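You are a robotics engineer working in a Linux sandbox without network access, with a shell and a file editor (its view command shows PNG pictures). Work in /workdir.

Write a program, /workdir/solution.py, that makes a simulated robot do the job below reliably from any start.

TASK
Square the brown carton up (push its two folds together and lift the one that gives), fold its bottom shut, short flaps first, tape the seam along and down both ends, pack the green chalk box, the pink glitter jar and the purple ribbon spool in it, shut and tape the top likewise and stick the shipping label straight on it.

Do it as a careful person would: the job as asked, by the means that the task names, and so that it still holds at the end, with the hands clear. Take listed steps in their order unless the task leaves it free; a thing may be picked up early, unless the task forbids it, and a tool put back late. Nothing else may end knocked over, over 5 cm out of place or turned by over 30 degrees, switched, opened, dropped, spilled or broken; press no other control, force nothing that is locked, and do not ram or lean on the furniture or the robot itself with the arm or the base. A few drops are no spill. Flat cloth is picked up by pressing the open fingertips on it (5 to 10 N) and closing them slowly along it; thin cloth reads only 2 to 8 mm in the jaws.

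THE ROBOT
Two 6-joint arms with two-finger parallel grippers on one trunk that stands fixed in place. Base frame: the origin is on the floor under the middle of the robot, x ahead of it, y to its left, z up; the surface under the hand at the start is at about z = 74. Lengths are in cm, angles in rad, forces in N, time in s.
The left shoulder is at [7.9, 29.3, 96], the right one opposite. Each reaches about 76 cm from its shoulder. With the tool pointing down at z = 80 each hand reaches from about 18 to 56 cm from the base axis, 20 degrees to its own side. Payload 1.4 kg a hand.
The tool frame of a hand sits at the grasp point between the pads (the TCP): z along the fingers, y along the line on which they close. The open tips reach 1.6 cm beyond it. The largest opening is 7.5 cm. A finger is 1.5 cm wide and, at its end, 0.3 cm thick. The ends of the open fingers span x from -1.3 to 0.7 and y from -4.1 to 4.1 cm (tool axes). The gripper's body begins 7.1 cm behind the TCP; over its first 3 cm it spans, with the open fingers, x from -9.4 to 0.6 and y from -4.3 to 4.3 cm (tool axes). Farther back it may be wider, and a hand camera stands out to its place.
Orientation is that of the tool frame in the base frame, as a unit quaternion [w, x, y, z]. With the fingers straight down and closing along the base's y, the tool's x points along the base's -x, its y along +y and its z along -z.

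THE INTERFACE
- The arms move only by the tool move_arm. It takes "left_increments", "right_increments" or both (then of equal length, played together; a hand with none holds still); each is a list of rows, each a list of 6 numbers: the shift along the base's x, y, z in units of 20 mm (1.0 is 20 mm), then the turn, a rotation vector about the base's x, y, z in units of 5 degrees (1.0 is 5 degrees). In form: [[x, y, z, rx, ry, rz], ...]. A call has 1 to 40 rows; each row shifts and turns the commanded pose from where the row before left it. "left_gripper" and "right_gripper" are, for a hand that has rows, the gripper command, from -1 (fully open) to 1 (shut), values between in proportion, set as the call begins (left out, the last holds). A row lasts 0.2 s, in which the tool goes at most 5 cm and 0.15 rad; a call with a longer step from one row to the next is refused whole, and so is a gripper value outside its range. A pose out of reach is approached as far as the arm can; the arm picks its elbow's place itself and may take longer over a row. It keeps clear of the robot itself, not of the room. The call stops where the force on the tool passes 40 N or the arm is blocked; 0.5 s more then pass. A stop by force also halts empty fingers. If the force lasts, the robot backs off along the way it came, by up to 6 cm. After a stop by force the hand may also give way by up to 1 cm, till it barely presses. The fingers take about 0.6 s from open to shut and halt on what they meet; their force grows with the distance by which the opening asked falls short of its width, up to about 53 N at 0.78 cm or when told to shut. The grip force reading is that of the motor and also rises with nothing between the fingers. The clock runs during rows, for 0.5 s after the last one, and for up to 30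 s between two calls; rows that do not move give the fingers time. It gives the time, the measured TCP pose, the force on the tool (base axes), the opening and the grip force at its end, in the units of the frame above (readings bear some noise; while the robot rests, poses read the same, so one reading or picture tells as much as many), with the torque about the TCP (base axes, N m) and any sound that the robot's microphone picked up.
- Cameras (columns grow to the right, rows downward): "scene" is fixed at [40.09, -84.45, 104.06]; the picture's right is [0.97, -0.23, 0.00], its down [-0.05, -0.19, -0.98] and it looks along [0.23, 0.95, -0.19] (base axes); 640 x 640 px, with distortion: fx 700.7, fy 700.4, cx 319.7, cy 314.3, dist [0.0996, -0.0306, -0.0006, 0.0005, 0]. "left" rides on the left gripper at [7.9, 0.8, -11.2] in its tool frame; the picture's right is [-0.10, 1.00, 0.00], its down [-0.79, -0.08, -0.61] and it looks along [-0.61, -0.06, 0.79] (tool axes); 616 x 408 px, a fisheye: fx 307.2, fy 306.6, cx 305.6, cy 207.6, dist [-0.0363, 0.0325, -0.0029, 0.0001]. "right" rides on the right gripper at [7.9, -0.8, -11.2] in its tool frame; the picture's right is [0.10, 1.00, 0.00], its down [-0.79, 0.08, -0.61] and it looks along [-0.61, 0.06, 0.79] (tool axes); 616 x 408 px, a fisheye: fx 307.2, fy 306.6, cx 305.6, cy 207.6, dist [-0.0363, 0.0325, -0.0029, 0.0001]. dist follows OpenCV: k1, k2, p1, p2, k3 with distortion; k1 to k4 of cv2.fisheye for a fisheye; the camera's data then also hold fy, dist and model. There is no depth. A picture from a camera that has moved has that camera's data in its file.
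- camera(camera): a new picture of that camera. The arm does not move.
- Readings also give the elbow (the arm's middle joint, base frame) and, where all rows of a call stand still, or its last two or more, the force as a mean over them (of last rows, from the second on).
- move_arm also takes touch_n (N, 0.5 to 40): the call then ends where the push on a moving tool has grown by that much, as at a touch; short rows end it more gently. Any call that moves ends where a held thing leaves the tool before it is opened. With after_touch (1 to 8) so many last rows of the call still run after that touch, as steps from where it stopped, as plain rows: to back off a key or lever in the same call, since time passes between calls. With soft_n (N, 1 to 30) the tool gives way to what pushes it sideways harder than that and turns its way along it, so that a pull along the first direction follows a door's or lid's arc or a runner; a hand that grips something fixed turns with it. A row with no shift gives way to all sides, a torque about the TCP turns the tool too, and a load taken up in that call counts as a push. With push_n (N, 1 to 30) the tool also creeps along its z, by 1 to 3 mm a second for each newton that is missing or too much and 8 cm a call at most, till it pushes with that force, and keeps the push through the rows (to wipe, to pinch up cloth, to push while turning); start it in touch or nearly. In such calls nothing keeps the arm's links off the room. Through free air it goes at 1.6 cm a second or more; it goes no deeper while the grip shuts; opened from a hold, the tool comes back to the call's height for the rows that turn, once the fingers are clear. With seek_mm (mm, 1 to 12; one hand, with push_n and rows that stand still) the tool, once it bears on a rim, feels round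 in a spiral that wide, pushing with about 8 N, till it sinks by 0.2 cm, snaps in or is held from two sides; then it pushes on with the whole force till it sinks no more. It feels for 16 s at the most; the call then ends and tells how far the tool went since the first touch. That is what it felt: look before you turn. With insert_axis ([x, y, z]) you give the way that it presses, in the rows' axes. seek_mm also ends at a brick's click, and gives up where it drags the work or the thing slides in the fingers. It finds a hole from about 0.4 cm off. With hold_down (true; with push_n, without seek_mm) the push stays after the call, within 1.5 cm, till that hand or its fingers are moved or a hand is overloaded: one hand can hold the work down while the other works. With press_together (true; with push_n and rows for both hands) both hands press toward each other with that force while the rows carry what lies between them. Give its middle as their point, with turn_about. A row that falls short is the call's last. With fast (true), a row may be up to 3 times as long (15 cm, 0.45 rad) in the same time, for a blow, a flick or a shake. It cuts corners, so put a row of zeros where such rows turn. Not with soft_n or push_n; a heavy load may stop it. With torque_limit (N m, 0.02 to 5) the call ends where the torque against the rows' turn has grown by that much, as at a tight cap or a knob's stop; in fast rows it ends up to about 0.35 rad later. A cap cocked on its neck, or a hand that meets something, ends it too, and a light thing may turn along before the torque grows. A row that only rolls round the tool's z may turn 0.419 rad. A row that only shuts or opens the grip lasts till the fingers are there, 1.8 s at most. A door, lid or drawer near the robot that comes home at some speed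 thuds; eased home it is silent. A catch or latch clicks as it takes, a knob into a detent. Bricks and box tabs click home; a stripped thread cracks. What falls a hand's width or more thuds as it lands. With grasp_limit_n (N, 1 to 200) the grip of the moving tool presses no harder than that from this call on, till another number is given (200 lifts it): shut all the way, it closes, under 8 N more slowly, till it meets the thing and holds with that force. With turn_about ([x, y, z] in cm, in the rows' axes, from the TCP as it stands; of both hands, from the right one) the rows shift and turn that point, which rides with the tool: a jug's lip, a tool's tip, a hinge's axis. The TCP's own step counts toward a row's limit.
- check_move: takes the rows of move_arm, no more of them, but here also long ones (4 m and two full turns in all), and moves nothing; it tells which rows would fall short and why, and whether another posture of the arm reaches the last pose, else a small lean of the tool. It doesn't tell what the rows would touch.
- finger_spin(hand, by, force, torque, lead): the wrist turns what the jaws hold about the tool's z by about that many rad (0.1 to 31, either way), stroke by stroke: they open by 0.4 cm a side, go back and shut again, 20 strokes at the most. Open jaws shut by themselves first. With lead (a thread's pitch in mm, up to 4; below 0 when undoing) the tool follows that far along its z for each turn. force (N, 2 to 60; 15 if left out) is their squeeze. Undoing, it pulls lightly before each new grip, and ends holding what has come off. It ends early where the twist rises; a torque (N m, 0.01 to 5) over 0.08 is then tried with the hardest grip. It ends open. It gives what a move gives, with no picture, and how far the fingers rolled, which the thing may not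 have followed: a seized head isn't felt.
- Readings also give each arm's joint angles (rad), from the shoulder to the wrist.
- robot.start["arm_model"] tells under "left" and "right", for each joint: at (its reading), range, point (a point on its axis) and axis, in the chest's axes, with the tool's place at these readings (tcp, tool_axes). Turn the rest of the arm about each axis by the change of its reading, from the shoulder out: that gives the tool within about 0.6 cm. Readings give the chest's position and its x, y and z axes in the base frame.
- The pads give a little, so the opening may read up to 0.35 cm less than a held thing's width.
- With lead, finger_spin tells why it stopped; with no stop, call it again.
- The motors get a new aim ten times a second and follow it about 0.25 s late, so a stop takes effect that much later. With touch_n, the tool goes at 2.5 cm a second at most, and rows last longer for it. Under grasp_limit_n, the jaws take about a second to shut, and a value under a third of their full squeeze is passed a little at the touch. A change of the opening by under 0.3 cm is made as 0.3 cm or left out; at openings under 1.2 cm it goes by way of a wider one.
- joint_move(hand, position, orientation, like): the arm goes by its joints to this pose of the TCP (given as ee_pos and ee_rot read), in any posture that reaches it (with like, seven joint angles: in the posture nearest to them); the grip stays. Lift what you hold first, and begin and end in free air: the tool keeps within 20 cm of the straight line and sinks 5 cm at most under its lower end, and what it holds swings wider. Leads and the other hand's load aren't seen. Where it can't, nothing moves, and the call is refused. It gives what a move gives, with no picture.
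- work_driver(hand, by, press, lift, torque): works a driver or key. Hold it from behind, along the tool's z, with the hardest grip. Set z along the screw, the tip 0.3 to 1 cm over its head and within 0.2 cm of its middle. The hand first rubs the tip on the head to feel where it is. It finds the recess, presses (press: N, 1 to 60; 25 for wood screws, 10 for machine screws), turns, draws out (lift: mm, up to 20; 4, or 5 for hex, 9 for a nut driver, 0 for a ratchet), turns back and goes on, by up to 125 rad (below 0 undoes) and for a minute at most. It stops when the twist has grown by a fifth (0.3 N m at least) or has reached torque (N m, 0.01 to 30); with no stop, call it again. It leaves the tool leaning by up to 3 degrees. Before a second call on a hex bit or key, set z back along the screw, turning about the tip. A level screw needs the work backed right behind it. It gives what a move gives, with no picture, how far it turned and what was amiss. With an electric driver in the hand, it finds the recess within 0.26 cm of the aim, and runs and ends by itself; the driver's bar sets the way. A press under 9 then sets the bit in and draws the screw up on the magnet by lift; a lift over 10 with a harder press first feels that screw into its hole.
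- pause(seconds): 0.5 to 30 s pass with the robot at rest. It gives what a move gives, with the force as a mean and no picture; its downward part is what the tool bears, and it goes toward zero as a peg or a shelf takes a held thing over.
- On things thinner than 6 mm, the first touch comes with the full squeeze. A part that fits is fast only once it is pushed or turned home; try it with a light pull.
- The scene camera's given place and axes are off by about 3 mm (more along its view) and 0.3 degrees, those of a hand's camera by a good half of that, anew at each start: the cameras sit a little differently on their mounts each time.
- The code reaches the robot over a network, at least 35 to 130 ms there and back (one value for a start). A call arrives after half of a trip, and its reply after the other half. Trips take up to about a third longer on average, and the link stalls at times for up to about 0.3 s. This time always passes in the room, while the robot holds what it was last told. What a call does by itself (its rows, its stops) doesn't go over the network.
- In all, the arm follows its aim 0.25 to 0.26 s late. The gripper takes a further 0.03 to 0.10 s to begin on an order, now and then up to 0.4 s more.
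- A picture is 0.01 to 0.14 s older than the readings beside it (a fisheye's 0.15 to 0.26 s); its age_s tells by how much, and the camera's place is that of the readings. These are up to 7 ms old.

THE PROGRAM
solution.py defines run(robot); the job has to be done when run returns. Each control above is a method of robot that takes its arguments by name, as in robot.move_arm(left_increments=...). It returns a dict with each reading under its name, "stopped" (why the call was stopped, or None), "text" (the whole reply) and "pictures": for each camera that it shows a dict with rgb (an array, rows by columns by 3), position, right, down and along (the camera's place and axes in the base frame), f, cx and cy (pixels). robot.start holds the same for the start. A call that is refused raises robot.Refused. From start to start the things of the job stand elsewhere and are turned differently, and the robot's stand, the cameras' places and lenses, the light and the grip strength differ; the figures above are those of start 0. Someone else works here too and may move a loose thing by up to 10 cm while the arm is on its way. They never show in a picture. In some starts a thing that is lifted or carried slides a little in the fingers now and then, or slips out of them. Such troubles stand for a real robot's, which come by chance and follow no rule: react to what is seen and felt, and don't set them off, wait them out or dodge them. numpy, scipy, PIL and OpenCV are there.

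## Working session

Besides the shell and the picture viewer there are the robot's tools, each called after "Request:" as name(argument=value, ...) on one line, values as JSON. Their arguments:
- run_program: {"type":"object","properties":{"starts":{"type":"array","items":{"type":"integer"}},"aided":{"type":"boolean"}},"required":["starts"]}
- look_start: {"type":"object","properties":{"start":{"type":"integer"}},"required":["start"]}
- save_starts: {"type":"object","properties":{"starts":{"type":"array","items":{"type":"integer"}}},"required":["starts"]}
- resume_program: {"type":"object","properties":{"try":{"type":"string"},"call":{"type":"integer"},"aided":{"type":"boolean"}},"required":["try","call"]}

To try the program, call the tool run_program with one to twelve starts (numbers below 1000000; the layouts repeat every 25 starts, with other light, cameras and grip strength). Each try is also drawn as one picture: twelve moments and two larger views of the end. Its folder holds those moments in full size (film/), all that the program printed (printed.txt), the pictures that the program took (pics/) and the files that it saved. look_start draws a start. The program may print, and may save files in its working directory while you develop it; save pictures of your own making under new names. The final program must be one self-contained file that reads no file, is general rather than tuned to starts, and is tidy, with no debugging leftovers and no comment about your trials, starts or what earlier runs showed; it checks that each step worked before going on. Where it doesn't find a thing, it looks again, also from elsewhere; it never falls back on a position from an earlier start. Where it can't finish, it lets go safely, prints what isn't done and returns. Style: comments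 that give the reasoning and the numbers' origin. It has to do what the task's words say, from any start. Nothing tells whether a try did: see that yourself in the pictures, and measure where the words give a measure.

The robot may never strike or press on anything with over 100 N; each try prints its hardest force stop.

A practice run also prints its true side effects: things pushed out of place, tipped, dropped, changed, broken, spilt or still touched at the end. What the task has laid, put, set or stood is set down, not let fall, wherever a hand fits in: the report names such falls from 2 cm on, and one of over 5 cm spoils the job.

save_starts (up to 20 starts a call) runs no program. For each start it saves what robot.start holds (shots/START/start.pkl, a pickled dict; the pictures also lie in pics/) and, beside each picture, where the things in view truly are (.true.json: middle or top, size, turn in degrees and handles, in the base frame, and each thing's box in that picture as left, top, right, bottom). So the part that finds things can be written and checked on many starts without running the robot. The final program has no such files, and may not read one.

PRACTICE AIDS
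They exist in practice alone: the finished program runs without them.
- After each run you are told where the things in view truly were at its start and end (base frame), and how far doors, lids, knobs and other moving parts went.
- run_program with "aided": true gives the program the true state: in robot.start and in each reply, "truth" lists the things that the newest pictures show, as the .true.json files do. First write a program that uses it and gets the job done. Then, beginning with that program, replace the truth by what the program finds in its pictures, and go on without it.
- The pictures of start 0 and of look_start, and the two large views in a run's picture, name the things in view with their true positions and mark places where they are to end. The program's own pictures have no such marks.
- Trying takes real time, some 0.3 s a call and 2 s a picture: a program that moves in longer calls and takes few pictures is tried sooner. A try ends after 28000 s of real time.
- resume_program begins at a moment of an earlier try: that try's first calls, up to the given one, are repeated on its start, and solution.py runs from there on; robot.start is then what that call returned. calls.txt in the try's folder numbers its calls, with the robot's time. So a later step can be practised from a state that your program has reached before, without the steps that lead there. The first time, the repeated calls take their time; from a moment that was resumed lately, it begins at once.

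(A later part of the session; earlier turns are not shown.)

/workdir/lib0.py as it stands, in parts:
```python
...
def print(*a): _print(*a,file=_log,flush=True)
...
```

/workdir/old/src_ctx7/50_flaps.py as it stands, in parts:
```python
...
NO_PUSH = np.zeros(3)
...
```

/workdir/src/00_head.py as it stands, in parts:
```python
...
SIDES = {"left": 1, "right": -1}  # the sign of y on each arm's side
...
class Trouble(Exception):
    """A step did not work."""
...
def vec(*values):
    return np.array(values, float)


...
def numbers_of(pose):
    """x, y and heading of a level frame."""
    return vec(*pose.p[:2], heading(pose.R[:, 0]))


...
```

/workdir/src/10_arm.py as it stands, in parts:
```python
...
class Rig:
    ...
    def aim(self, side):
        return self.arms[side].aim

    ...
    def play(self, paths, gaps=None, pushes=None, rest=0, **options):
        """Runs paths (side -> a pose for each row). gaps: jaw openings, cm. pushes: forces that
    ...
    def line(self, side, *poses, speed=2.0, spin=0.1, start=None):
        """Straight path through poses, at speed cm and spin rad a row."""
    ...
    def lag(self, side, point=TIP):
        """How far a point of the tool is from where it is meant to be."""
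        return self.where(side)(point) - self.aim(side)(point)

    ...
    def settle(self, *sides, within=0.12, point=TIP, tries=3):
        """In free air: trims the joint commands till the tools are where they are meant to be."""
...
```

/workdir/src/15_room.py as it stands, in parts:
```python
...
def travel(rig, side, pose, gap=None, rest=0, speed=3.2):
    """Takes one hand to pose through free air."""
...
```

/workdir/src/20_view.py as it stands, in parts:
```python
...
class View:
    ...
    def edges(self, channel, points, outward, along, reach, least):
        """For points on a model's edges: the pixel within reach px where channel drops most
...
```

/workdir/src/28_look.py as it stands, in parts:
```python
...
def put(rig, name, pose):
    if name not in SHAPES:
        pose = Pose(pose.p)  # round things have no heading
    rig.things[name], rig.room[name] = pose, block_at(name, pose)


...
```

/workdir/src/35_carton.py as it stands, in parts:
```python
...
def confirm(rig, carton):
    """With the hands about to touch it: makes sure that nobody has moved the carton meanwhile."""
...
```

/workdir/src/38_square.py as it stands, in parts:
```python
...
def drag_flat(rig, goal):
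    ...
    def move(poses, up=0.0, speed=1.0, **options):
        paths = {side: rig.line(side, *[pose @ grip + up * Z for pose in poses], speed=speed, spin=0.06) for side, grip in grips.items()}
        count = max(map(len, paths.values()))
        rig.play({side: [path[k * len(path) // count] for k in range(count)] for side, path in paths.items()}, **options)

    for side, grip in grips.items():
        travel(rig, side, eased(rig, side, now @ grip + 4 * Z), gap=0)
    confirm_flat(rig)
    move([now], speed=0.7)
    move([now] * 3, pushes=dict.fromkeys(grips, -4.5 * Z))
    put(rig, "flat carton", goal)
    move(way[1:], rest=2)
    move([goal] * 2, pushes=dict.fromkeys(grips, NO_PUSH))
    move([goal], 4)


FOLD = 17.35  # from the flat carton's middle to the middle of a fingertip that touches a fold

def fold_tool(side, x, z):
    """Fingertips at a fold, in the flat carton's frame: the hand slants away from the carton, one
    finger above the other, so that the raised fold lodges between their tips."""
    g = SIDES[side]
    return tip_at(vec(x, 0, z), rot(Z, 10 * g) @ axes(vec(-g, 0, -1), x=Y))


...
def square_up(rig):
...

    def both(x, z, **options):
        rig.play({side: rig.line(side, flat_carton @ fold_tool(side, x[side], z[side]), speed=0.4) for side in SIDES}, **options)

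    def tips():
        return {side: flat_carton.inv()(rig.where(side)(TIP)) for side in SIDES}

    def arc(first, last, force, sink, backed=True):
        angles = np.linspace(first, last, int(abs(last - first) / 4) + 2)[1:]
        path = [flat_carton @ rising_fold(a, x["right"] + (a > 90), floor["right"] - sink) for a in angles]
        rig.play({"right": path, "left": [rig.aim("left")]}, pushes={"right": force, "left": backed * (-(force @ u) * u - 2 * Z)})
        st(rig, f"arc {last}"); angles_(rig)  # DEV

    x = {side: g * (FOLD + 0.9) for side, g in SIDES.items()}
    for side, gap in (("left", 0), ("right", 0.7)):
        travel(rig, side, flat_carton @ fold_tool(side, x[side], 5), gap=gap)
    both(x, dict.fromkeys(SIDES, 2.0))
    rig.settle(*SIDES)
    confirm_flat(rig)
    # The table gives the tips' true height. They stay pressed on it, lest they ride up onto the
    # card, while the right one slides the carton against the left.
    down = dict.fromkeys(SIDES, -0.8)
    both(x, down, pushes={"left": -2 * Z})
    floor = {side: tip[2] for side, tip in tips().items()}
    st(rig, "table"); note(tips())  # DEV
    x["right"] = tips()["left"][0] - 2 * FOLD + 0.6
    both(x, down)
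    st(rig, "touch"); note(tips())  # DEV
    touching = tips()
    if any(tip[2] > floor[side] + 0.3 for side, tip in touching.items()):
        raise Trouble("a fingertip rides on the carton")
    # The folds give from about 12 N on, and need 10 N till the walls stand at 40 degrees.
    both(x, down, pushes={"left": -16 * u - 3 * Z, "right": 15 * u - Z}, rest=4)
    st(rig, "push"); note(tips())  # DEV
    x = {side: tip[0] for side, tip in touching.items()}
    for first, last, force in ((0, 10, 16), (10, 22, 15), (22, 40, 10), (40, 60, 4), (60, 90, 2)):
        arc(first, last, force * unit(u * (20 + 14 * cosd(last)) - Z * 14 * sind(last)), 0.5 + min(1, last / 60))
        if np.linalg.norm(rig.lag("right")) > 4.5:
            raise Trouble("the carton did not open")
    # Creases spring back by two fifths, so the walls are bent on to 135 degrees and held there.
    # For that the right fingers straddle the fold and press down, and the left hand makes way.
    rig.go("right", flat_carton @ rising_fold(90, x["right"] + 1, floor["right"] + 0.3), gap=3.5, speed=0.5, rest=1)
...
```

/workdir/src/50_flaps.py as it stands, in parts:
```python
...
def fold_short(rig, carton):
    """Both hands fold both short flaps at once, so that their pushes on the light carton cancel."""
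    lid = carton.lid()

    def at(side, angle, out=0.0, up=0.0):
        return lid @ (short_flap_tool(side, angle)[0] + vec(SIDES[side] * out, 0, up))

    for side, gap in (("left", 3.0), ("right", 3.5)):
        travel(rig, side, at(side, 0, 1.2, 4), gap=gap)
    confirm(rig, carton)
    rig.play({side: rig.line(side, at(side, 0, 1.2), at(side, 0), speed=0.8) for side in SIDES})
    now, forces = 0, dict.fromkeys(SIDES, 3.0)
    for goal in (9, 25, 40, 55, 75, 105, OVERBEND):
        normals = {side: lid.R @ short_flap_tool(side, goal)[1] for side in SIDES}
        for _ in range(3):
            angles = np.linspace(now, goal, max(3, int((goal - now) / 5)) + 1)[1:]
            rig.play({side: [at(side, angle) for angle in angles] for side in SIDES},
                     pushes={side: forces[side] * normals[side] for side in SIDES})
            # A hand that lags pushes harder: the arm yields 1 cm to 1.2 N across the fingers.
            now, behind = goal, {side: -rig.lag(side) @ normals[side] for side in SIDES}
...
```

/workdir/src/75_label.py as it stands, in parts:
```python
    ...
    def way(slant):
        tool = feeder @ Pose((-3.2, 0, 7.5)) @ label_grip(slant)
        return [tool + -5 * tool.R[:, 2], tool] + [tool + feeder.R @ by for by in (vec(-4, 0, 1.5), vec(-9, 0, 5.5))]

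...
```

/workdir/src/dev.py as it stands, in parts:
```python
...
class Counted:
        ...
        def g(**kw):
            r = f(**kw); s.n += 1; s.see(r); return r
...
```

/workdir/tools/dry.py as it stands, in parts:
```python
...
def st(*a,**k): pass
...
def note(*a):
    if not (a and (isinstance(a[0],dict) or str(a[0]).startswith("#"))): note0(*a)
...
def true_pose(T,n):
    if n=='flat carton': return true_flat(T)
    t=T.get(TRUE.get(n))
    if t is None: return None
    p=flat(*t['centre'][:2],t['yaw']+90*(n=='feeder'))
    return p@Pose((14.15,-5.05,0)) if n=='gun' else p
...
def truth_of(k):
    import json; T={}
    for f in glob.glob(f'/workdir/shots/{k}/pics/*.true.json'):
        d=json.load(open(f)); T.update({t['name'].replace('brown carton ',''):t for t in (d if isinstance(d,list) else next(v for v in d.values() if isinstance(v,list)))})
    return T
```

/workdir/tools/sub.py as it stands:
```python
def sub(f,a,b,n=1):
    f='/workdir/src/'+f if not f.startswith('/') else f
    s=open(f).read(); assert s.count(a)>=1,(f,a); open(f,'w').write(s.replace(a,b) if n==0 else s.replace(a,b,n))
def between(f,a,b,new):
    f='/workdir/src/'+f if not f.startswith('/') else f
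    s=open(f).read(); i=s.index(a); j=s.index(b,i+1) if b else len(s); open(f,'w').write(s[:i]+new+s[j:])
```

```bash
cd /workdir; cat src/25_shapes.py src/dev.py tools/exp_all.py
```

```text
# ---------------------------------------------------------------- the things on the table
# Each has its origin on the table; the sizes (cm) are measured in calibrated pictures.

def cuboid(low, high):
    return np.array([(x, y, z) for x in (low[0], high[0]) for y in (low[1], high[1]) for z in (low[2], high[2])], float)


def drum(radius, low, high):
    return np.vstack([circle(radius, low), circle(radius, high)])


ITEMS = {"chalk box": vec(8.8, 5.2, 2.4), "glitter jar": vec(4.6, 4.6, 3.6), "ribbon spool": vec(5.2, 5.2, 2.8)}
LABEL = cuboid((-5, -3.1, 7.5), (5, 3.1, 7.5))
SHAPES = {
    "flat carton": [(cuboid((-16.7, -12, 0.5), (16.7, 12, 1.1)), "card")],
    "gun": [(drum(5.5, 0.5, 5.3) + (-10.5, 6.2, 0), "orange"), (circle(3.75, 5.3) + (-10.5, 6.2, 0), "blue"),
            (cuboid((-29.8, 2.3, 1.3), (-17, 4.4, 4.5)), "blue")],
    "chalk box": [(cuboid((-4.4, -2.6, 0), (4.4, 2.6, 2.4)), "green"), (cuboid((-3.9, -2.1, 2.4), (3.9, 2.1, 2.4)), None)],
    "feeder": [(cuboid((-1.4, -6, 0), (9.2, 6, 7.3)), "slate"), (LABEL, "white")],  # under the label's middle, x away from the robot
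    "leaflet": [(np.array([(x, y, z) for x, z in ((0, 0), (13.4, 26.5)) for y in (-21, 21)]), "white")],
}
# To search for each: a colour of it, that colour's middle in its frame and width, and headings to try.
CLUES = {"flat carton": ("card", (0, 0, 1), 24, (0, 45, 90, 135)), "gun": ("orange", (-10.5, 6.2, 4.5), 10, range(0, 360, 30)),
         "chalk box": ("green", (0, 0, 1.8), 7, (0, 45, 90, 135)), "feeder": ("slate", (4, 0, 5), 12, (-40, 0, 40)),
         "leaflet": ("white", (3, 0, 6), 24, (0,))}
# The block that each takes up, in its own frame.
BLOCKS = {"flat carton": (Pose((0, 0, 0.65)), vec(17, 12.1, 0.65)), "gun": (Pose((-14.2, 5.1, 2.9)), vec(15.7, 6.6, 2.9)),
          "feeder": (Pose((2.1, 0, 3.8)), vec(7.2, 6, 3.8)), "leaflet": (Pose((7.6, 0, 12.8), rot(Y, 26.8)), vec(1, 21, 15)),
          **{name: (Pose(size[2] / 2 * Z), size / 2) for name, size in ITEMS.items()}}
TABLE_HALF = vec(35, 60)
EVERYWHERE = vec(20, -90), vec(95, 45)


def posed(pose, parts):
    return [(pose(points), colour) for points, colour in parts]


def refine(views, name, guesses):
    """The pose, near the guesses, in which a thing's shape fits the views best, and how well."""
    points = np.vstack([points for points, _ in SHAPES[name]])
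    middle = (points.min(0) + points.max(0)) / 2
    centres = np.array([guess(middle) for guess in guesses])
    radius = 1.1 * np.linalg.norm(points - middle, axis=1).max() + 2 + np.ptp(centres, axis=0).max() / 2
    patches = patches_of(views, centres.mean(0), radius)
    if not patches:
        return guesses[0], 0.0

    def pose(x, y, yaw):
        return flat(x, y, yaw) @ Pose(-middle * (1, 1, 0))

    numbers, quality = fit(patches, lambda *numbers: posed(pose(*numbers), SHAPES[name]),
                           [numbers_of(guess @ Pose(middle)) for guess in guesses],
                           vec(radius / 8, radius / 8, 10))
    return pose(*numbers), quality


def search_round(views, name, area, taken):
    """The jar is nearly as grey as the table, so both round things are found by the rim of their
    top. The spool's has a purple ring (log B/G over 0.1), the jar's no colour at all."""
    radius = ITEMS[name][0] / 2
    for place, share in rims(views, radius, TABLE + ITEMS[name][2], area):
        top = place + np.vstack([circle(part * radius, 0) for part in (0.2, 0.5, 0.72, 0.8, 0.88)])
        hues = [[view.sample(view.chroma[..., k], top) for k in (0, 1)] for view in views if view.sample(1.0 - view.hidden, top).mean() > 0.6]
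        if hues and all(to_block(vec(*place, 1)[None], *block) > 0 for block in taken):
            purple, colourful = np.median([(np.percentile(hue[1], 85), np.percentile(np.abs(hue), 85)) for hue in hues], 0)
            if purple > 0.06 if name == "ribbon spool" else purple < 0.05 and colourful < 0.12:
                return flat(*place[:2], 0), share
    return None, 0.0


def search(views, name, area=EVERYWHERE, taken=()):
    """Looks for a thing all over an area, but not in the blocks that are taken by others.
    Returns its pose and how well it fits there."""
    if name not in SHAPES:
        return search_round(views, name, area, taken)
    colour, middle, size, headings = CLUES[name]
    found = [refine(views, name, [flat(*place[:2], yaw) @ Pose(vec(-1, -1, 0) * middle) for yaw in headings])
             for place in blots(views, colour, TABLE + middle[2], size, area)]
    return max(found, key=lambda found: found[1], default=(None, 0.0))


def search_table(views):
    """The frame in the middle of the table top: where a rectangle of its size covers most grey."""
    grid, found = table_grid(vec(0, -130), vec(130, 90), 1.0), []
    for yaw in range(-6, 7):
        turned = grid @ rot(Z, yaw).T
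        cover = uniform_filter(colour_map(views, "table", turned), (2 * TABLE_HALF).astype(int) - 1, mode="constant")
        found.append((cover.max(), *turned[np.unravel_index(cover.argmax(), cover.shape)][:2], yaw))
    return flat(*max(found)[1:])


# ======================= development hooks (not in the final program)
import pickle, base64, time, traceback
np.set_printoptions(precision=1, suppress=True, linewidth=200)
_log = open('log.txt', 'w')
def note(*a): print(*[round(float(x), 2) if isinstance(x, (float, np.floating)) else x for x in a], file=_log, flush=True)
f1 = lambda v: ' '.join('%.1f' % x for x in v)
f0 = lambda v: '(' + ' '.join('%d' % round(x) for x in v) + ')'
class Counted:
    def __init__(s, robot, n=0): s.r = robot; s.n = n; s.start = robot.start; s.Refused = robot.Refused; s.truth = {}; s.ever = {}; s.see(robot.start)
    def see(s, r):
        if r.get('truth'):
            s.truth = {t['name'].replace('brown carton ', ''): t for t in r['truth']}; s.ever.update(s.truth)
    def __getattr__(s, k):
        f = getattr(s.r, k)
        def g(**kw):
            r = f(**kw); s.n += 1; s.see(r); return r
        return g
_send = Rig.send
def _send2(self, told, gaps=None, **o):
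    try: _send(self, told, gaps, **o)
    except Halted as e: note('  STOP', self.robot.n, str(e)[:140]); raise
    finally:
        for s in told:
            e = (inverse(s, self.arms[s].told)[0] - self.arms[s].read)[:4]
            if np.abs(e).max() > 0.125: note('  ERR', self.robot.n, s, np.round(e, 3).tolist(), [f.name for f in traceback.extract_stack() if f.name not in ('play','_play2','_send2','send','go')][-1])
        snd = [str(v) for k, v in self.reply.items() if 'sound' in k or 'hear' in k]
        if snd and set(snd[0].split(', ')) - {'rip', 'snap'}: note('  SOUND', self.robot.n, snd)
Rig.send = _send2
_play = Rig.play
def _play2(self, paths, *a, **o):
    for s, P in paths.items():
        q, m = min((self.arms[s].joints(p) for p in P), key=lambda x: x[1])
        if m < 0.01: note('  !! margin', self.robot.n, s, m, q)
    return _play(self, paths, *a, **o)
Rig.play = _play2
def st(rig, tag='', *sides):
    for s in sides or SIDES:
        w = rig.where(s)
        note(f'#{rig.robot.n} {tag} {s[0]} tip', f1(w(TIP)), 'lag', f1(rig.lag(s)), f0(np.degrees(log(w.R @ rig.aim(s).R.T))), 'F', f0(rig.reply[s + '_wrist_force']), 'g', rig.gap(s))
def flapstr(T):
    g = lambda n: '%d' % round(T[n]['now']) if n in T else '-'
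    wall = next((T[n]['now'] if n != 'back wall' else 180 - T[n]['now'] for n in ('left wall', 'right wall', 'back wall') if n in T), None)
    return f'wall {wall} B ' + ','.join(g(f'{n} bottom flap') for n in ('left', 'right', 'front', 'back')) + ' T ' + ','.join(g(f'{n} top flap') for n in ('left', 'right', 'front', 'back'))
def angles_(rig): note('     ', flapstr(rig.robot.truth))
def checkpoint(name, job):
    rig = job.rig; robot, reply = rig.robot, rig.reply; rig.robot = None; rig.reply = {k: v for k, v in reply.items() if k != 'pictures'}
    pickle.dump((robot.n, _plain((job, OFFSET.copy(), robot.ever))), open(f'ckpt_{name}.pkl', 'wb')); rig.robot, rig.reply = robot, reply
    note('CKPT', name, robot.n, reply['clock'])
def _plain(o):
    if type(o).__module__ not in ('builtins', 'numpy') and hasattr(o, '__dict__'): return ('__obj__', type(o).__name__, _plain(o.__dict__))
    if isinstance(o, dict): return {k: _plain(v) for k, v in o.items()}
    if isinstance(o, (list, tuple)): return type(o)(_plain(v) for v in o)
    return o
def _rich(o):
    if isinstance(o, tuple) and len(o) == 3 and isinstance(o[0], str) and o[0] == '__obj__':
        x = object.__new__(globals()[o[1]]); x.__dict__.update(_rich(o[2])); return x
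    if isinstance(o, dict): return {k: _rich(v) for k, v in o.items()}
    if isinstance(o, (list, tuple)): return type(o)(_rich(v) for v in o)
    return o
def restore(robot):
    n, o = pickle.loads(base64.b64decode(CKPT)); job, OFFSET[:], ever = _rich(o)
    job.rig.sounds = ''; job.rig.robot = Counted(robot, n); job.rig.robot.ever = {**ever, **job.rig.robot.ever}
    return job
def true_flat(T):
    if 'back wall' not in T: return None
    t = T['back wall']; u = unit(vec(*t['centre'][:2], 0) - vec(*t['pivot'][:2], 0))
    return flat(*(vec(*t['pivot']) + 17 * u)[:2], heading(u))
def showflat(rig, tag=''):
    t = true_flat(rig.robot.ever)
    if t: note(f'  #{rig.robot.n} flat', numbers_of(rig.things['flat carton']), 'err', numbers_of((t + OFFSET).inv() @ rig.things['flat carton']), tag)
def dump_views(path, views, **more):
    pickle.dump(([{**{k: _plain(x) for k, x in v.__dict__.items() if k not in ('arm','tints','light','chroma')}, 'side': v.arm and v.arm.side} for v in views], _plain(more)), open(path, 'wb'))
def load_views(path, arms=None):
    L, more = pickle.load(open(path, 'rb')); out = []
    for d in L:
        v = object.__new__(View); v.__dict__.update(_rich(d)); v.arm = v.side and (arms[v.side] if arms else Arm(v.side)); v.tints = {}; g = v.grey; v.balance(g); out.append(v)
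    return out, _rich(more)
PIV={'front bottom flap':(0,-7.15,-5.1),'back bottom flap':(0,7.15,-5.1),'front top flap':(0,-7.15,5.1),'back top flap':(0,7.15,5.1),
     'right bottom flap':(-10.17,0,-4.7),'left bottom flap':(10.17,0,-4.7),'right top flap':(-10.17,0,4.7),'left top flap':(10.17,0,4.7)}
OFFSET=vec(0,0,0)
def true_box(rig):
    T=rig.robot.truth; k=[n for n in PIV if n in T]; A=[PIV[n] for n in k]; B=[T[n]['pivot'] for n in k]
    for n,p in (('brown carton',(0,-7.15,0)),('back wall',(0,7.15,0)),('right wall',(-10.17,0,0)),('left wall',(10.17,0,0))):
        if n in T: A.append(p); B.append(T[n]['centre'])
    A,B=np.array(A,float),np.array(B,float)
    if len(A)<3 or np.linalg.svd(A-A.mean(0))[1][1]<1: return Pose()
    wall = next((T[n]['now'] if n != 'back wall' else 180 - T[n]['now'] for n in ('left wall', 'right wall', 'back wall') if n in T), 90)
    A=np.column_stack([A[:,0]+A[:,1]*cosd(wall)*-1,A[:,1]*sind(wall),A[:,2]])
    R=Rotation.align_vectors(B-B.mean(0),A-A.mean(0))[0].as_matrix()
    return Pose(B.mean(0)-R@A.mean(0)+OFFSET,R)
def showbox(rig,tag=''):
    if not rig.robot.truth: return
    b=true_box(rig); note(f'  #{rig.robot.n} {tag} box',f1(b.p),'yaw %.0f'%heading(b.R[:,0]),'z',f0(b.R[:,2]*10),flapstr(rig.robot.truth))
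def showpivots(rig,pose):
    if not rig.robot.truth: return
    b=true_box(rig); T={'left':vec(-1.3,-2.3,1.6),'right':vec(0.7,-2.3,1.6)}
    note(f'  #{rig.robot.n} z %.1f'%pose.p[2],'box',f1(pose.inv()(b.p)),'yaw %.0f'%wrap(heading(b.R[:,0])-heading(pose.R[:,0]),180),'tilt %.0f'%heading((pose.R.T@b.R[:,2])[[2,1]]),
         *[f'{s[0]} in box {f1(b.inv()(rig.where(s)(T[s])))} lag {f1(pose.R.T@rig.lag(s,T[s]))}' for s in SIDES])
def compare(rig,carton,quality,views):
    b=true_box(rig); m=carton.middle()
    note(f'  #{rig.robot.n} SEE',f1(numbers_of(carton.place)),'LS'[not carton.lying],'sh %.0f'%carton.shear,f0(carton.flaps),'q %.2f'%quality,
         *(('| err',f1(m.inv()(b.p)),'%.0f'%wrap(heading(b.R[:,0])-heading(m.R[:,0]),180),flapstr(rig.robot.truth)) if rig.robot.truth else ()))
    dump_views(f'see_{rig.robot.n}.pkl',views,carton=carton,truth=rig.robot.truth)
NAMES={'chalk box':'green chalk box','glitter jar':'pink glitter jar','ribbon spool':'purple ribbon spool'}
def showitem(rig,name,side='left'):
    t=rig.robot.truth.get(NAMES[name])
    if t: note('   ',name,'in box',f1(true_box(rig).inv()(vec(*t['centre'])+OFFSET)+5.2*Z),'tilt',t.get('tilt'),'in hand',f1(rig.where(side).inv()(vec(*t['centre'])+OFFSET)))
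def showgun(rig,grip):
    t=rig.robot.truth.get('blue tape gun')
    if t: g=rig.where('right')@grip.inv(); note('    gun centre off',f1(g.inv()(vec(*t['centre'])+OFFSET)-(-14.15,5.05,2.9)),'yaw',t['yaw'],'tilt',t['tilt'])
def showlabel(rig,L):
    t=rig.robot.truth.get('shipping label')
    if t: note(f'  #{rig.robot.n}','label',f1(L.inv()(vec(*t['centre'])+OFFSET)),'yaw',wrap(t['yaw']+90-heading(L.R[:,0]),180),t['tilt'],t['foot_top_z'])
def trouble_note(e):
    note('TROUBLE', str(e)[:150], [f'{f.name}:{f.line[:40]}' for f in traceback.extract_tb(e.__traceback__)[2:] if f.name not in ('play','_play2','_send2','send','go')])
def step_note(job, what):
    k = [w for w, _ in STEPS].index(what)
    if k == 0 and true_flat(job.rig.robot.ever):
        OFFSET[:] = job.rig.things['flat carton'].p - true_flat(job.rig.robot.ever).p; note('offset', OFFSET)
    checkpoint(str(k + 1), job); note('=====', k + 1, STEPS[k + 1][0] if k < 11 else 'END')
def steps(job, first, last): work(job, STEPS[first:last])
def run(robot):
    try: experiment(robot)
    except Exception as e: note('CRASH', repr(e)[:150]); trouble_note(e)
def experiment(robot):
    job=Job(Rig(Counted(robot))); steps(job,0,12)
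```

```bash
cd /workdir; cat tools/dry.py tools/dryrun.py tools/sum.sh; cat src/20_view.py src/22_fit.py
```

```text
exec(open('/workdir/tools/dev.py').read())
class Fake:
    n=0; truth={}; ever={}
    def pause(s,**k): return {}
def _dry_send(self,told,gaps=None,**o):
    for s in told:
        a=self.arms[s]; a.read=a.joints(a.aim)[0]
        if gaps and gaps.get(s) is not None: self.reply[s+'_finger_gap']=max(gaps[s],GRIPGAP.get(s,0))
    self.robot.n+=1; ROWS[0]+=len(told[s])
GRIPGAP={}; ROWS=[0]
Rig.send=_dry_send
def _dry_play(self,paths,gaps=None,*a,**o):
    out=''
    for s,P in paths.items():
        m=min(self.arms[s].joints(p)[1] for p in P); d=clearances(self,s,(gaps or {}).get(s))
        D=np.min([d(inverse(s,p)[0]) for p in P[::2]+P[-1:]],0); names=['ahead','arm']+list({**FIXED,**self.room})
        bad=[f'{n}={v:.1f}' for n,v in zip(names,D) if v<DRY_MIN[0] and n not in DRY_IGNORE]
        if m<DRY_MIN[1] or bad: out+=f' {s[0]} m={m:.2f} '+' '.join(bad)
        F=np.asarray((o.get('pushes') or (a and a[0]) or {}).get(s,self.arms[s].push),float); q=inverse(s,P[-1])[0]; e=(self.arms[s].load(q,F)/STIFFNESS)[:4]
        if np.abs(e).max()>0.105: out+=f' {s[0]} e={np.round(e,2).tolist()}'
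    if out:
        import inspect; f=[x for x in inspect.stack()[1:7] if x.function not in('go','shift','grip','travel','_dry_play','rise')][0]
        print(f'  dry#{self.robot.n} {f.function}:{f.lineno}',out)
    return _play(self,paths,gaps,*a,**o)
DRY_MIN=[0.5,0.03]; DRY_IGNORE={'table'}
Rig.play=_dry_play
def _folder(run): return sorted(glob.glob(f'/workdir/runs/{run}*'),key=len)[0]
def dry_job(ck):
    run,name=ck.split(':'); n,o=pickle.load(open(_folder(run)+f'/ckpt_{name}.pkl','rb')); job,OFFSET[:],ever=_rich(o)
    job.rig.robot=Fake(); job.rig.sounds=''; job.rig.robot.ever=ever; return job
def old_rig(ck):
    run,name=ck.split(':'); n,o=pickle.load(open(_folder(run)+f'/ckpt_{name}.pkl','rb')); rig,S=_rich(o)
    rig.robot=Fake(); rig.things={}; rig.scene_error=Pose()
    for a in rig.arms.values(): a.holds=None
    return rig
def st(*a,**k): pass
note0=note
def note(*a):
    if not (a and (isinstance(a[0],dict) or str(a[0]).startswith("#"))): note0(*a)
true_box=lambda rig: Pose()
showpivots=showbox=checkpoint=dump_views=showgun=showitem=showlabel=showflat=angles_=compare=st
def surveyed(k,run='066'):
    rig=old_rig(f'{run}_start{k}:raw'); V,M=load_views(f'/workdir/runs/{run}_start{k}/survey.pkl',rig.arms); f=f'/tmp/cal2_{run}_{k}.pkl'
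    if os.path.exists(f):
        errs,poses,c,rig.scene_error=_rich(pickle.load(open(f,'rb')))
        for a,e in zip(rig.arms.values(),errs): a.error=e
        for v,p in zip(V,poses): v.pose=p
        put(rig,'flat carton',c)
    else:
        assert calibrated(rig,M['carton'],V); pickle.dump(_plain(([a.error for a in rig.arms.values()],[v.pose for v in V],rig.things['flat carton'],rig.scene_error)),open(f,'wb'))
    return rig,V,M['truth']
TRUE={**NAMES,'gun':'blue tape gun','feeder':'shipping label'}
def true_pose(T,n):
    if n=='flat carton': return true_flat(T)
    t=T.get(TRUE.get(n))
    if t is None: return None
    p=flat(*t['centre'][:2],t['yaw']+90*(n=='feeder'))
    return p@Pose((14.15,-5.05,0)) if n=='gun' else p
def topdown(rig,swept=None,marks=(),S=5,zmax=90):
    im=np.full((80*S,150*S,3),255,np.uint8); px=lambda p:(int((60-p[1])*S),int((90-p[0])*S))
    if swept is not None:
        for b in sorted(swept,key=lambda b:-(b[2]-b[3])):
            h=b[2]-b[3]-TABLE
            if h<zmax-TABLE: c=int(np.clip(120+h*9,120,245)); cv2.circle(im,px(b),max(1,int(b[3]*S)),(255,c,c),-1)
    for n,(p,h) in {**rig.room,'table':(rig.things['table'],vec(*TABLE_HALF,0))}.items():
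        cv2.polylines(im,[cv2.convexHull(np.array([px(q) for q in p(cuboid(-h,h))],np.int32))],True,(0,0,0),1); cv2.putText(im,n[:5],px(p.p),0,0.4,(0,0,160))
    for p,c in marks: cv2.circle(im,px(p),2,c,-1)
    for g in (1,-1): cv2.circle(im,px((6,30*g)),7*S,(0,0,0))
    for x in range(20,90,10): cv2.putText(im,str(x),px((x,60)),0,0.35,(0,120,0))
    for y in range(-80,60,10): cv2.putText(im,str(y),px((11,y)),0,0.35,(0,120,0))
    return im
def truth_of(k):
    import json; T={}
    for f in glob.glob(f'/workdir/shots/{k}/pics/*.true.json'):
        d=json.load(open(f)); T.update({t['name'].replace('brown carton ',''):t for t in (d if isinstance(d,list) else next(v for v in d.values() if isinstance(v,list)))})
    return T
exec(open('/workdir/tools/dry.py').read())
import time,traceback
def close_in(rig, side, name, choose, gap, hover=6.0):
    before=rig.things[name]; grip=choose(before)
    travel(rig, side, eased(rig, side, before @ grip + hover * Z), gap=gap, rest=2)
    GRIPGAP[side]=ITEMS[name][1] if name in ITEMS else 2.2 if name=='gun' else 0
    return before,grip
def find(rig,name,side): return rig.things[name]
def measure_flat(rig): return rig.things['flat carton']
def confirm_flat(*a): pass
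confirm=confirm_flat
def see_carton(rig,carton,sides=SIDES):
    rig.room['carton']=carton.block()
    for s in sides:
        V=vantages(rig,s,carton.middle().p,(37,45),(35,55),['carton'])
        if not V: print('   no vantage',s); continue
        travel(rig,s,min(V,key=lambda o:np.abs(o[0]-rig.arms[s].read).sum())[2])
    return []
Rig.look=lambda self,name: None
_lag=Rig.lag
_send0=Rig.send
def _s(self,*a,**k):
    _send0(self,*a,**k); self.sounds+='rip'
Rig.send=_s
DRY_IGNORE|={'gun','flat carton','carton',*ITEMS}
last=int(os.environ.get('LAST',3))
for k in sys.argv[1:]:
    t=time.time(); print('==',k); ROWS[0]=0; GRIPGAP.clear()
    if ':' in k: job=dry_job(k); rig=job.rig; first=int(k.split(':')[1])
    else: rig=_rich(pickle.load(open(f'/tmp/stock_{k}.pkl','rb'))); rig.robot=Fake(); rig.sounds=''; job=Job(rig); job.gun_home=rig.things['gun']; first=1
    try:
        for i in range(first,last):
            if last>3: print('--',STEPS[i][0],ROWS[0])
            STEPS[i][1](job)
    except Trouble as e: print('TROUBLE',e,[f.name for f in traceback.extract_tb(e.__traceback__)])
    print('time %.0f'%(time.time()-t),'rows',ROWS[0])
#!/bin/bash
# sum.sh NNN [pattern]: troubles of each start of a run
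for d in /workdir/runs/$1_*; do echo "## $(basename $d) last: $(grep '=====' $d/log.txt | tail -1)"; grep -E "TROUBLE|CRASH|!!|SOUND${2:+|$2}" $d/log.txt | cut -c1-${W:-210} | head -${N:-12}; done


# ---------------------------------------------------------------- pictures

# Colours as (log R/G, log B/G) against the grey table, which takes out the light and the
# camera's cast, and the angle (degrees) by which a pixel's hue may differ. Read off pictures.
TINTS = {"card": (0.21, -0.31, 12), "floor": (0.11, -0.38, 25), "orange": (0.42, -0.8, 12), "blue": (-0.47, 0.42, 20),
         "green": (-0.6, -0.27, 20), "purple": (0.25, 0.48, 20), "pink": (0.14, 0.05, 28), "slate": (-0.08, 0.12, 35)}


class View:
    """A picture and its camera: projection both ways, and where each colour is."""

    def __init__(self, picture, arm=None, reading=None):
        self.rgb = np.asarray(picture["rgb"])[..., :3]
        self.focal = vec(picture["f"], picture.get("fy", picture["f"]))
        self.centre = vec(picture["cx"], picture["cy"])
        self.dist = np.array(picture.get("dist", np.zeros(5)), float)
        self.fisheye = picture.get("model") == "fisheye"
        self.pose = Pose(picture["position"], np.column_stack([picture[k] for k in ("right", "down", "along")]))
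        self.arm = arm
        if arm is not None:
            self.mount = reading.inv() @ self.pose
            self.q, self.flex = arm.read, arm.flex(arm.read, arm.push)
            self.pose = self.placed(arm.error)
        self.hidden = np.zeros(self.rgb.shape[:2], np.uint8)
        self.tints = {}

    def placed(self, error):
        return self.arm.true_pose(self.q, self.flex, error) @ self.mount

    def project(self, points, pose=None):
        pose = pose or self.pose
        local, k = (np.atleast_2d(points) - pose.p) @ pose.R, self.dist
        if self.fisheye:
            r = np.hypot(local[:, 0], local[:, 1]) + 1e-9
            t = np.minimum(np.arctan2(r, local[:, 2]), 1.6)
            xy = local[:, :2] * (t * np.polyval([k[3], k[2], k[1], k[0], 1], t * t) / r)[:, None]
        else:
            xy = np.clip(local[:, :2] / np.maximum(local[:, 2:], 1e-3), -1.2, 1.2)
            a, b = xy.T
            r2 = a * a + b * b
            xy = xy * np.polyval([k[4], k[1], k[0], 1], r2)[:, None] + np.column_stack(
                [2 * k[2] * a * b + k[3] * (r2 + 2 * a * a), k[2] * (r2 + 2 * b * b) + 2 * k[3] * a * b])
        return xy * self.focal + self.centre

    def sample(self, channel, points):
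        """A channel's values where points appear; nil outside the picture."""
        return map_coordinates(channel, self.project(points).T[::-1], order=1)

    def hide(self, groups):
        """Marks what the arms cover. groups: lists of balls, each list a convex piece."""
        for balls in groups:
            rays = balls[:, :3] - self.pose.p
            far = np.linalg.norm(rays, axis=1)
            seen = (rays @ self.pose.R[:, 2] > 0.3 * far) & (far > balls[:, 3] + 1)
            if seen.any():
                radii = self.focal[0] * np.tan(np.arcsin(balls[seen, 3] / far[seen]).clip(0, 0.8))
                rims = self.project(balls[seen, :3])[:, None] + radii[:, None, None] * circle(1, 0, 12)[:, :2]
                cv2.fillConvexPoly(self.hidden, cv2.convexHull(rims.reshape(-1, 2).astype(np.int32)), 1)

    def balance(self, last):
        """Measures colours against the table's, or against last where too little of it is in view."""
        rgb = gaussian_filter(self.rgb.astype(np.float32), (0.7, 0.7, 0)) + 3
        spots = table_grid(vec(35, -60), vec(65, 25), 1.0).reshape(-1, 3)
        seen = np.column_stack([self.sample(rgb[..., k] * (1 - self.hidden), spots) for k in range(3)])
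        seen = seen[(seen.min(1) > 60) & (seen.max(1) < (1.35 if last is None else 1.12) * (seen / (1 if last is None else last / last[1])).min(1))]
        self.grey = last
        if len(seen) > 300 or last is None:
            self.grey = np.median(seen[seen[:, 1] > 0.7 * np.percentile(seen[:, 1], 80)], 0) if len(seen) else np.full(3, 140.0)
        rgb /= self.grey
        self.light, self.chroma = rgb[..., 1], np.log(rgb[..., ::2] / rgb[..., 1:2])

    def tint(self, name):
        """For each pixel: 1 where it has that colour, -1 where it has another, 0 where one cannot tell."""
        if name not in self.tints:
            strength = np.linalg.norm(self.chroma, axis=2)
            if name == "white":  # 1.5 times as bright as the table and more; the closing fills in print
                score = 6 * (cv2.morphologyEx(self.light, cv2.MORPH_CLOSE, np.ones((5, 5))) - 1.25 - strength)
            elif name == "table":
                score = np.minimum(25 * (0.09 - strength), 6 * np.minimum(self.light - 0.45, 1.3 - self.light))
            else:
                *colour, spread = TINTS[name]
                along, across = (self.chroma @ np.array([colour, (-colour[1], colour[0])]).T / np.dot(colour, colour)).transpose(2, 0, 1)
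                off = np.degrees(np.abs(np.arctan2(across, along)))
                score = np.minimum(4 * along - (3 if name == "orange" else 2), 3 * (1 - off / spread))
                if name == "slate":
                    score = np.minimum(score, 8 * (0.7 - self.light))
            black = (self.light < 0.5) & (strength < 0.09) | (self.light < 0.1)  # grippers, print, the lens's rim
            self.tints[name] = np.where(black | (self.hidden > 0), 0, np.clip(score, -1, 1)).astype(np.float32)
        return self.tints[name]

    def edges(self, channel, points, outward, along, reach, least):
        """For points on a model's edges: the pixel within reach px where channel drops most
        on the way out, the edge's normal in the picture, and whether the drop is over least."""
        pixels = self.project(points)
        tangent = self.project(points + 0.1 * along) - pixels
        normal = tangent[:, ::-1] * (1, -1) / (np.linalg.norm(tangent, axis=1)[:, None] + 1e-9)
        normal *= np.sign(((self.project(points + 0.1 * outward) - pixels) * normal).sum(1))[:, None]
        t = np.arange(-reach - 2, reach + 2.01, 0.5)
        track = pixels[:, None] + normal[:, None] * t[None, :, None]
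        values = map_coordinates(channel, [track[..., 1], track[..., 0]], order=1, cval=np.nan)
        drop = np.nan_to_num(values[:, :-4] - values[:, 4:])
        i, rows = np.clip(drop.argmax(1), 1, drop.shape[1] - 2), np.arange(len(points))
        a, b, c = drop[rows, i - 1], drop[rows, i], drop[rows, i + 1]
        offset = t[i + 2] + 0.5 * np.clip((a - c) / (2 * (a - 2 * b + c) - 1e-9), -1, 1)
        return pixels + normal * offset[:, None], normal, b > least

    def brown(self):
        """Red less blue: high on card, about nil on the grey table and on the card's dark edges."""
        rgb = self.rgb.astype(np.float32)
        return gaussian_filter(rgb[..., 0] - rgb[..., 2], 0.7)


def sample_edges(segments, spacing=0.7):
    """(start, end, outward) segments as points with their outward and along directions."""
    points, outward, along = [], [], []
    for a, b, out in segments:
        a, b = np.asarray(a, float), np.asarray(b, float)
        for t in np.linspace(0, 1, int(np.linalg.norm(b - a) / spacing) + 2):
            points.append(a + t * (b - a))
            outward.append(out)
            along.append(unit(b - a))
    return np.array(points), np.array(outward, float), np.array(along)


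def table_grid(low, high, step, z=TABLE):
    """Points on a level, as an array by x and y."""
    x, y = np.meshgrid(np.arange(low[0], high[0], step), np.arange(low[1], high[1], step), indexing="ij")
    return np.stack([x, y, np.full_like(x, z)], axis=2)


def circle(radius, z, count=24):
    turn = np.linspace(0, 360, count, endpoint=False)
    return np.column_stack([radius * cosd(turn), radius * sind(turn), np.full(count, z)])


# ---------------------------------------------------------------- fitting models to pictures
# A model is a list of convex parts, (corner points, colour), the nearer ones last.

class Patch:
    """The part of a picture round a thing, redrawn as a pinhole camera aimed at it would see it,
    so that straight edges are straight."""

    def __init__(self, view, centre, radius):
        ray = centre - view.pose.p
        half = np.tan(np.arcsin(min(radius / np.linalg.norm(ray), 0.75)))
        self.view, self.pose = view, Pose(view.pose.p, axes(ray, x=view.pose.R[:, 0]))
        self.size = int(np.clip(2 * half * view.focal[0], 150, 330))
        self.focal = self.size / 2 / half
        u, v = np.meshgrid(*[(np.arange(self.size) - self.size / 2) / self.focal] * 2)
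        source = view.project(self.pose(np.column_stack([u.ravel(), v.ravel(), np.ones(u.size)])))
        self.source, self.tints = source.reshape(self.size, self.size, 2).astype(np.float32), {}

    def tint(self, name):
        if name not in self.tints:
            self.tints[name] = cv2.remap(self.view.tint(name), self.source, None, cv2.INTER_LINEAR)
        return self.tints[name]

    def masks(self, parts):
        """For each colour, the pixels in which the model shows it."""
        colours = list({colour for _, colour in parts})
        canvas = np.zeros((self.size, self.size), np.uint8)
        for points, colour in parts:
            local = (points - self.pose.p) @ self.pose.R
            pixels = local[:, :2] / np.maximum(local[:, 2:], 2) * self.focal + self.size / 2
            cv2.fillConvexPoly(canvas, cv2.convexHull((16 * pixels).astype(np.int32)), colours.index(colour) + 1, shift=4)
        return {colour: (canvas == k + 1).view(np.uint8) for k, colour in enumerate(colours) if colour}

    def evidence(self, parts):
        return sum(cv2.mean(self.tint(colour), mask)[0] * cv2.countNonZero(mask) for colour, mask in self.masks(parts).items())


def agreement(patches, parts):
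    """Of all pixels that have a colour in the model or in the pictures, the share that has it in both."""
    both = either = 0
    for patch in patches:
        masks = patch.masks(parts)
        near = cv2.dilate(sum(masks.values()), np.ones((patch.size // 10,) * 2, np.uint8)) > 0
        for colour, mask in masks.items():
            tint = patch.tint(colour)
            both += ((tint > 0) & (mask > 0)).sum()
            either += ((tint > 0) & near | (tint < 0) & (mask > 0)).sum()
    return both / (either + 100)


def fit(patches, model, guesses, steps):
    """The numbers for which model(*numbers) best covers its colours, and how well it then agrees.
    Every guess is improved a little, the best one to the end."""
    def improve(start, scale, tries):
        found = minimize(lambda u: -sum(patch.evidence(model(*u * steps)) for patch in patches), start, method="Nelder-Mead",
                         options={"initial_simplex": start + scale * np.vstack([0 * start, np.eye(len(start))]),
                                  "maxfev": tries * len(start), "xatol": 0.01, "fatol": np.inf})
        return found.fun, found.x

    best = min((improve(np.divide(guess, steps), 1, 15) for guess in guesses), key=lambda found: found[0])[1]
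    for scale in (-1, 0.3):
        best = improve(best, scale, 40)[1]
    return best * steps, agreement(patches, model(*best * steps))


def patches_of(views, centre, radius, count=4):
    """Patches from the nearest views that show centre and much of what is round it."""
    spots = centre + np.vstack([circle(0.2 * radius, 0, 8), circle(0.5 * radius, 0, 8)])
    shown = {view: view.sample(1.0 - view.hidden, spots).mean() for view in views}
    views = sorted((view for view in views if shown[view] > 0.4), key=lambda view: np.linalg.norm(view.pose.p - centre) / shown[view] ** 2)
    return [Patch(view, centre, radius) for view in views[:count]]


def colour_map(views, colour, grid):
    """The mean evidence of a colour on a grid of points, over the views that see each."""
    seen = np.array([view.sample(view.tint(colour), grid.reshape(-1, 3)) for view in views])
    return (seen.sum(0) / (np.abs(seen).sum(0) + 0.3)).reshape(grid.shape[:2])


def peaks(grid, score, apart, least):
    """The grid points, best first, that have the highest score within apart steps."""
    found = np.argwhere((score == maximum_filter(score, int(apart))) & (score > least))
    return [(grid[i, j], score[i, j]) for i, j in sorted(found, key=lambda peak: -score[tuple(peak)])]


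def blots(views, colour, z, size, area):
    """The three likeliest places where a blot of a colour and about that size lies on a level."""
    step = min(1.0, size / 12)
    grid = table_grid(*area, step, z)
    score = gaussian_filter(np.maximum(colour_map(views, colour, grid), 0), size / 3 / step, mode="constant")
    return [place for place, _ in peaks(grid, score, size / step, max(0.02, 0.3 * score.max()))[:3]]


def rims(views, radius, z, area):
    """The places where a level circle of that radius follows edges in the views, light on dark
    or dark on light, each with the share of the circle that does."""
    step = 0.12  # a pixel at the usual distance
    grid, reach = table_grid(*area, step, z), int(radius / step) + 3
    offsets = step * (np.arange(-reach, reach + 1)[:, None] + 1j * np.arange(-reach, reach + 1))
    ring = np.exp(-((np.abs(offsets) - radius) / step) ** 2)
    ring /= ring.sum()
    # Doubled angles make the sense of an edge immaterial.
    normals, total, weight = ring * np.exp(-2j * np.angle(offsets)), 0, 0.3
    for view in views:
        light, seen = (view.sample(channel, grid.reshape(-1, 3)).reshape(grid.shape[:2]) for channel in (view.light, 1.0 - view.hidden))
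        along_x, along_y = np.gradient(gaussian_filter(np.log(light + 0.05), 0.8))
        # A step of 3 % in brightness, about the grain's height, counts half.
        edges = (along_x + 1j * along_y) ** 2 / (along_x ** 2 + along_y ** 2 + 0.012 ** 2) * (minimum_filter(seen, 5) > 0.99)
        # Pictures taken from different postures agree to about 0.3 cm.
        score = fftconvolve(edges, normals, "same").real
        total = total + 0.2 * score + 0.8 * maximum_filter(score, 3 if len(views) < 3 else 7).clip(0)
        weight = weight + fftconvolve(seen, ring, "same")
    return peaks(grid, gaussian_filter(total / weight, 1.5), radius / step, 0.2)[:8]
```

```bash
cd /workdir; cat > /tmp/e2.py <<'EOF'
exec(open('/workdir/tools/sub.py').read())
between('50_flaps.py','''    for side, gap in (("left", 3.0), ("right", 3.5)):
        travel(rig, side, at(side, 0, 1.2, 4), gap=gap)''','''    now, forces = 0''','''    # The fingers come down wide open, 3 cm to either side of the flaps' edges.
    for side in SIDES:
        travel(rig, side, at(side, 0, 1.5, 4), gap=6.0)
    rig.settle(*SIDES, within=0.3)
    confirm(rig, carton)
    rig.play({side: rig.line(side, at(side, 0, 1.5), speed=0.8) for side in SIDES})
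    st(rig, 'astride')  # DEV
    if max(rig.lag(side)[2] for side in SIDES) > 1.0:
        raise Trouble("a finger has landed on a flap")
    rig.play({side: rig.line(side, at(side, 0), speed=0.4) for side in SIDES}, {"left": 3.0, "right": 3.5})
''')
between('38_square.py','''    def both(x, z, **options):''','''    def tips():''','''    def both(x, z, **options):
        rig.play({side: rig.line(side, flat_carton @ fold_tool(side, x[side], z[side]), speed=0.4) for side in SIDES}, **options)

''')
sub('38_square.py','''fold_tool(side, x[side], 5), gap=gap)''','''fold_tool(side, x[side], 3.5), gap=gap)''')
between('38_square.py','''    # The table gives the tips' true height.''','''    st(rig, "push")''','''    # The table gives the tips' true height. The right one then slides the carton against the left,
    # just clear of the table: pressed on it, it would jam, and any higher ride up onto the card.
    z = dict.fromkeys(SIDES, -0.8)
    both(x, z, pushes={"left": -2 * Z})
    floor = {side: tip[2] for side, tip in tips().items()}
    st(rig, "table"); note(tips())  # DEV
    z["right"] = floor["right"] + 0.1
    both(x, z, rest=1)
    x["right"] = tips()["left"][0] - 2 * FOLD + 0.4
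    both(x, z, rest=1)
    st(rig, "touch"); note(tips())  # DEV
    if any(tip[2] > floor[side] + 0.4 for side, tip in tips().items()):
        raise Trouble("a fingertip rides on the carton")
    z["right"] = floor["right"] - 0.5
    both(x, z, rest=1)
    touching = tips()
    # The folds give from about 12 N on, and need 10 N till the walls stand at 40 degrees.
    rig.play({side: [rig.aim(side)] * 5 for side in SIDES}, pushes={"left": -16 * u - 3 * Z, "right": 15 * u - Z}, rest=2)
''')
sub('38_square.py','''    put(rig, "flat carton", goal)
    move(way[1:], rest=2)
    move([goal] * 2, pushes=dict.fromkeys(grips, NO_PUSH))
    move([goal], 4)''','''    put(rig, "flat carton", goal)
    move(way[1:], rest=2)
    # The soft arms end about 1 cm short, which is made up for.
    goal += -np.mean([rig.lag(side) for side in grips], 0).clip(-1.5, 1.5) * (1, 1, 0)
    move([goal], rest=2)
    move([goal] * 2, pushes=dict.fromkeys(grips, NO_PUSH))
    move([goal], 4)''')
EOF
python3 /tmp/e2.py; grep -n "stage\|aside\|lay the gun" runs/088_*/log.txt | cut -c1-170 | head -30; python3 - <<'EOF'
exec(open('/workdir/tools/dry.py').read())
for k in range(25):
    T=truth_of(k); g=true_pose(T,'gun'); f=true_pose(T,'flat carton'); fe=true_pose(T,'feeder')
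    print(k,'gun',g and numbers_of(g),'handle',g and g(vec(-23,3.35,0))[:2],'flat',f and numbers_of(f),'feeder',fe and numbers_of(fe))
EOF
```

```text
runs/088_start100/log.txt:17:  place to lay the gun [ 64.5 -50.8  36. ] 1.1
runs/088_start100/log.txt:18:  place to lay the gun aside [ 56. -69.  12.] 1.09
runs/088_start101/log.txt:30:  place to lay the gun [ 59.  -62.9  24. ] 1.09
runs/088_start101/log.txt:31:  place to lay the gun aside [ 56. -72.  12.] 0.35
runs/088_start104/log.txt:27:  place to lay the gun [ 64.5 -50.8  36. ] 1.11
runs/088_start104/log.txt:28:  place to lay the gun aside [ 56. -72.  12.] 1.09
runs/088_start105/log.txt:29:  place to lay the gun [ 65.  -56.9  24. ] 1.08
runs/088_start105/log.txt:30:  place to lay the gun aside [ 56. -72.  12.] 0.3
runs/088_start105/log.txt:49:  place to lay the gun [ 65.  -56.9  24. ] 1.08
runs/088_start106/log.txt:25:  place to lay the gun [ 64.5 -50.8  36. ] 1.11
runs/088_start106/log.txt:26:  place to lay the gun aside [ 53. -72.  12.] 0.86
runs/088_start107/log.txt:25:  place to lay the gun [ 59.  -62.9  24. ] 1.08
runs/088_start107/log.txt:26:  place to lay the gun aside [ 59. -69.  12.] 1.06
runs/088_start109/log.txt:25:  place to lay the gun [ 65.  -56.9  24. ] 1.03
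runs/088_start110/log.txt:22:  place to lay the gun [ 64.5 -53.8  36. ] 1.11
runs/088_start110/log.txt:23:  place to lay the gun aside [ 56. -72.  12.] 0.7
runs/088_start111/log.txt:25:  place to lay the gun [ 51.3 -47.9  48. ] 1.07
runs/088_start111/log.txt:26:  place to lay the gun aside [ 56. -72.  12.] 0.62
runs/088_start111/log.txt:40:  place to lay the gun [ 51.3 -47.9  48. ] 1.07
runs/088_start111/log.txt:41:  place to lay the gun aside [ 56. -72.  12.] 0.62
runs/088_start111/log.txt:59:  place to lay the gun [ 51.3 -47.9  48. ] 1.07
runs/088_start111/log.txt:60:  place to lay the gun aside [ 56. -72.  12.] 0.62
runs/088_start111/log.txt:76:  place to lay the gun [ 51.3 -47.9  48. ] 1.07
runs/088_start111/log.txt:77:  place to lay the gun aside [ 56. -72.  12.] 0.62
0 gun None handle None flat [ 48.9 -10.1   1.1] feeder [58.8 17.5  0. ]
1 gun [ 72.6 -42.3  12. ] handle [ 49.4 -43.8] flat [  54.8  -19.8 -169. ] feeder [65.2 20.3 35. ]
2 gun None handle None flat [ 51.1 -18.6 105.6] feeder [67.  14.9  3. ]
3 gun None handle None flat [ 45.5 -19.1 124.3] feeder [60.6 17.9  7. ]
4 gun None handle None flat [ 41.9 -19.   70.7] feeder [53.8 17.5  0. ]
5 gun None handle None flat [ 51.1 -30.  120.7] feeder [70.4  0.3 22. ]
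6 gun None handle None flat [ 49.7 -21.1 120.7] feeder [ 48.5  21.2 -17. ]
7 gun None handle None flat [ 50.7 -19.1 112.8] feeder [62.6 18.6 36. ]
8 gun None handle None flat [ 47. -22.  90.] feeder [58.8 12.5  0. ]
9 gun None handle None flat [ 52.2 -25.9 104.5] feeder [69.1 12.  23. ]
10 gun None handle None flat [ 47.3 -26.   73.9] feeder [61.8 13.7 25. ]
11 gun None handle None flat [ 49.3 -36.2  74.3] feeder [ 63.7  -2.5 -32. ]
12 gun None handle None flat [ 54.1 -20.1 108.1] feeder [65.9 15.2 11. ]
13 gun None handle None flat [ 48.4 -12.7  84.2] feeder [56.2 27.  20. ]
14 gun None handle None flat [ 43.3 -22.4 108.1] feeder [58.5  9.5  6. ]
15 gun None handle None flat [ 50.2 -25.3  59.6] feeder [ 55.5  11.5 -33. ]
16 gun None handle None flat [ 55.5 -21.9 155.2] feeder [57.7 25.9 -9. ]
17 gun None handle None flat [ 47.8 -14.5  11. ] feeder [58.8 17.5  0. ]
18 gun None handle None flat [ 53.9 -20.6 124. ] feeder [58.4  5.6 26. ]
19 gun None handle None flat [ 37.1 -13.5  92.3] feeder [ 55.8  14.  -14. ]
20 gun None handle None flat [47.6 -8.9  4. ] feeder [58.8 17.5  0. ]
21 gun [ 70.4 -51.7   7. ] handle [ 47.1 -51.2] flat [ 48.2 -20.   81.4] feeder [64.7  2.7 26. ]
22 gun None handle None flat [ 49.3 -29.1  71.2] feeder [62.6  4.2 17. ]
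23 gun None handle None flat [ 45.1 -19.8  86. ] feeder [ 62.3  17.5 -12. ]
24 gun None handle None flat [ 44.8 -39.3  64.5] feeder [50.  10.8 -9. ]
```

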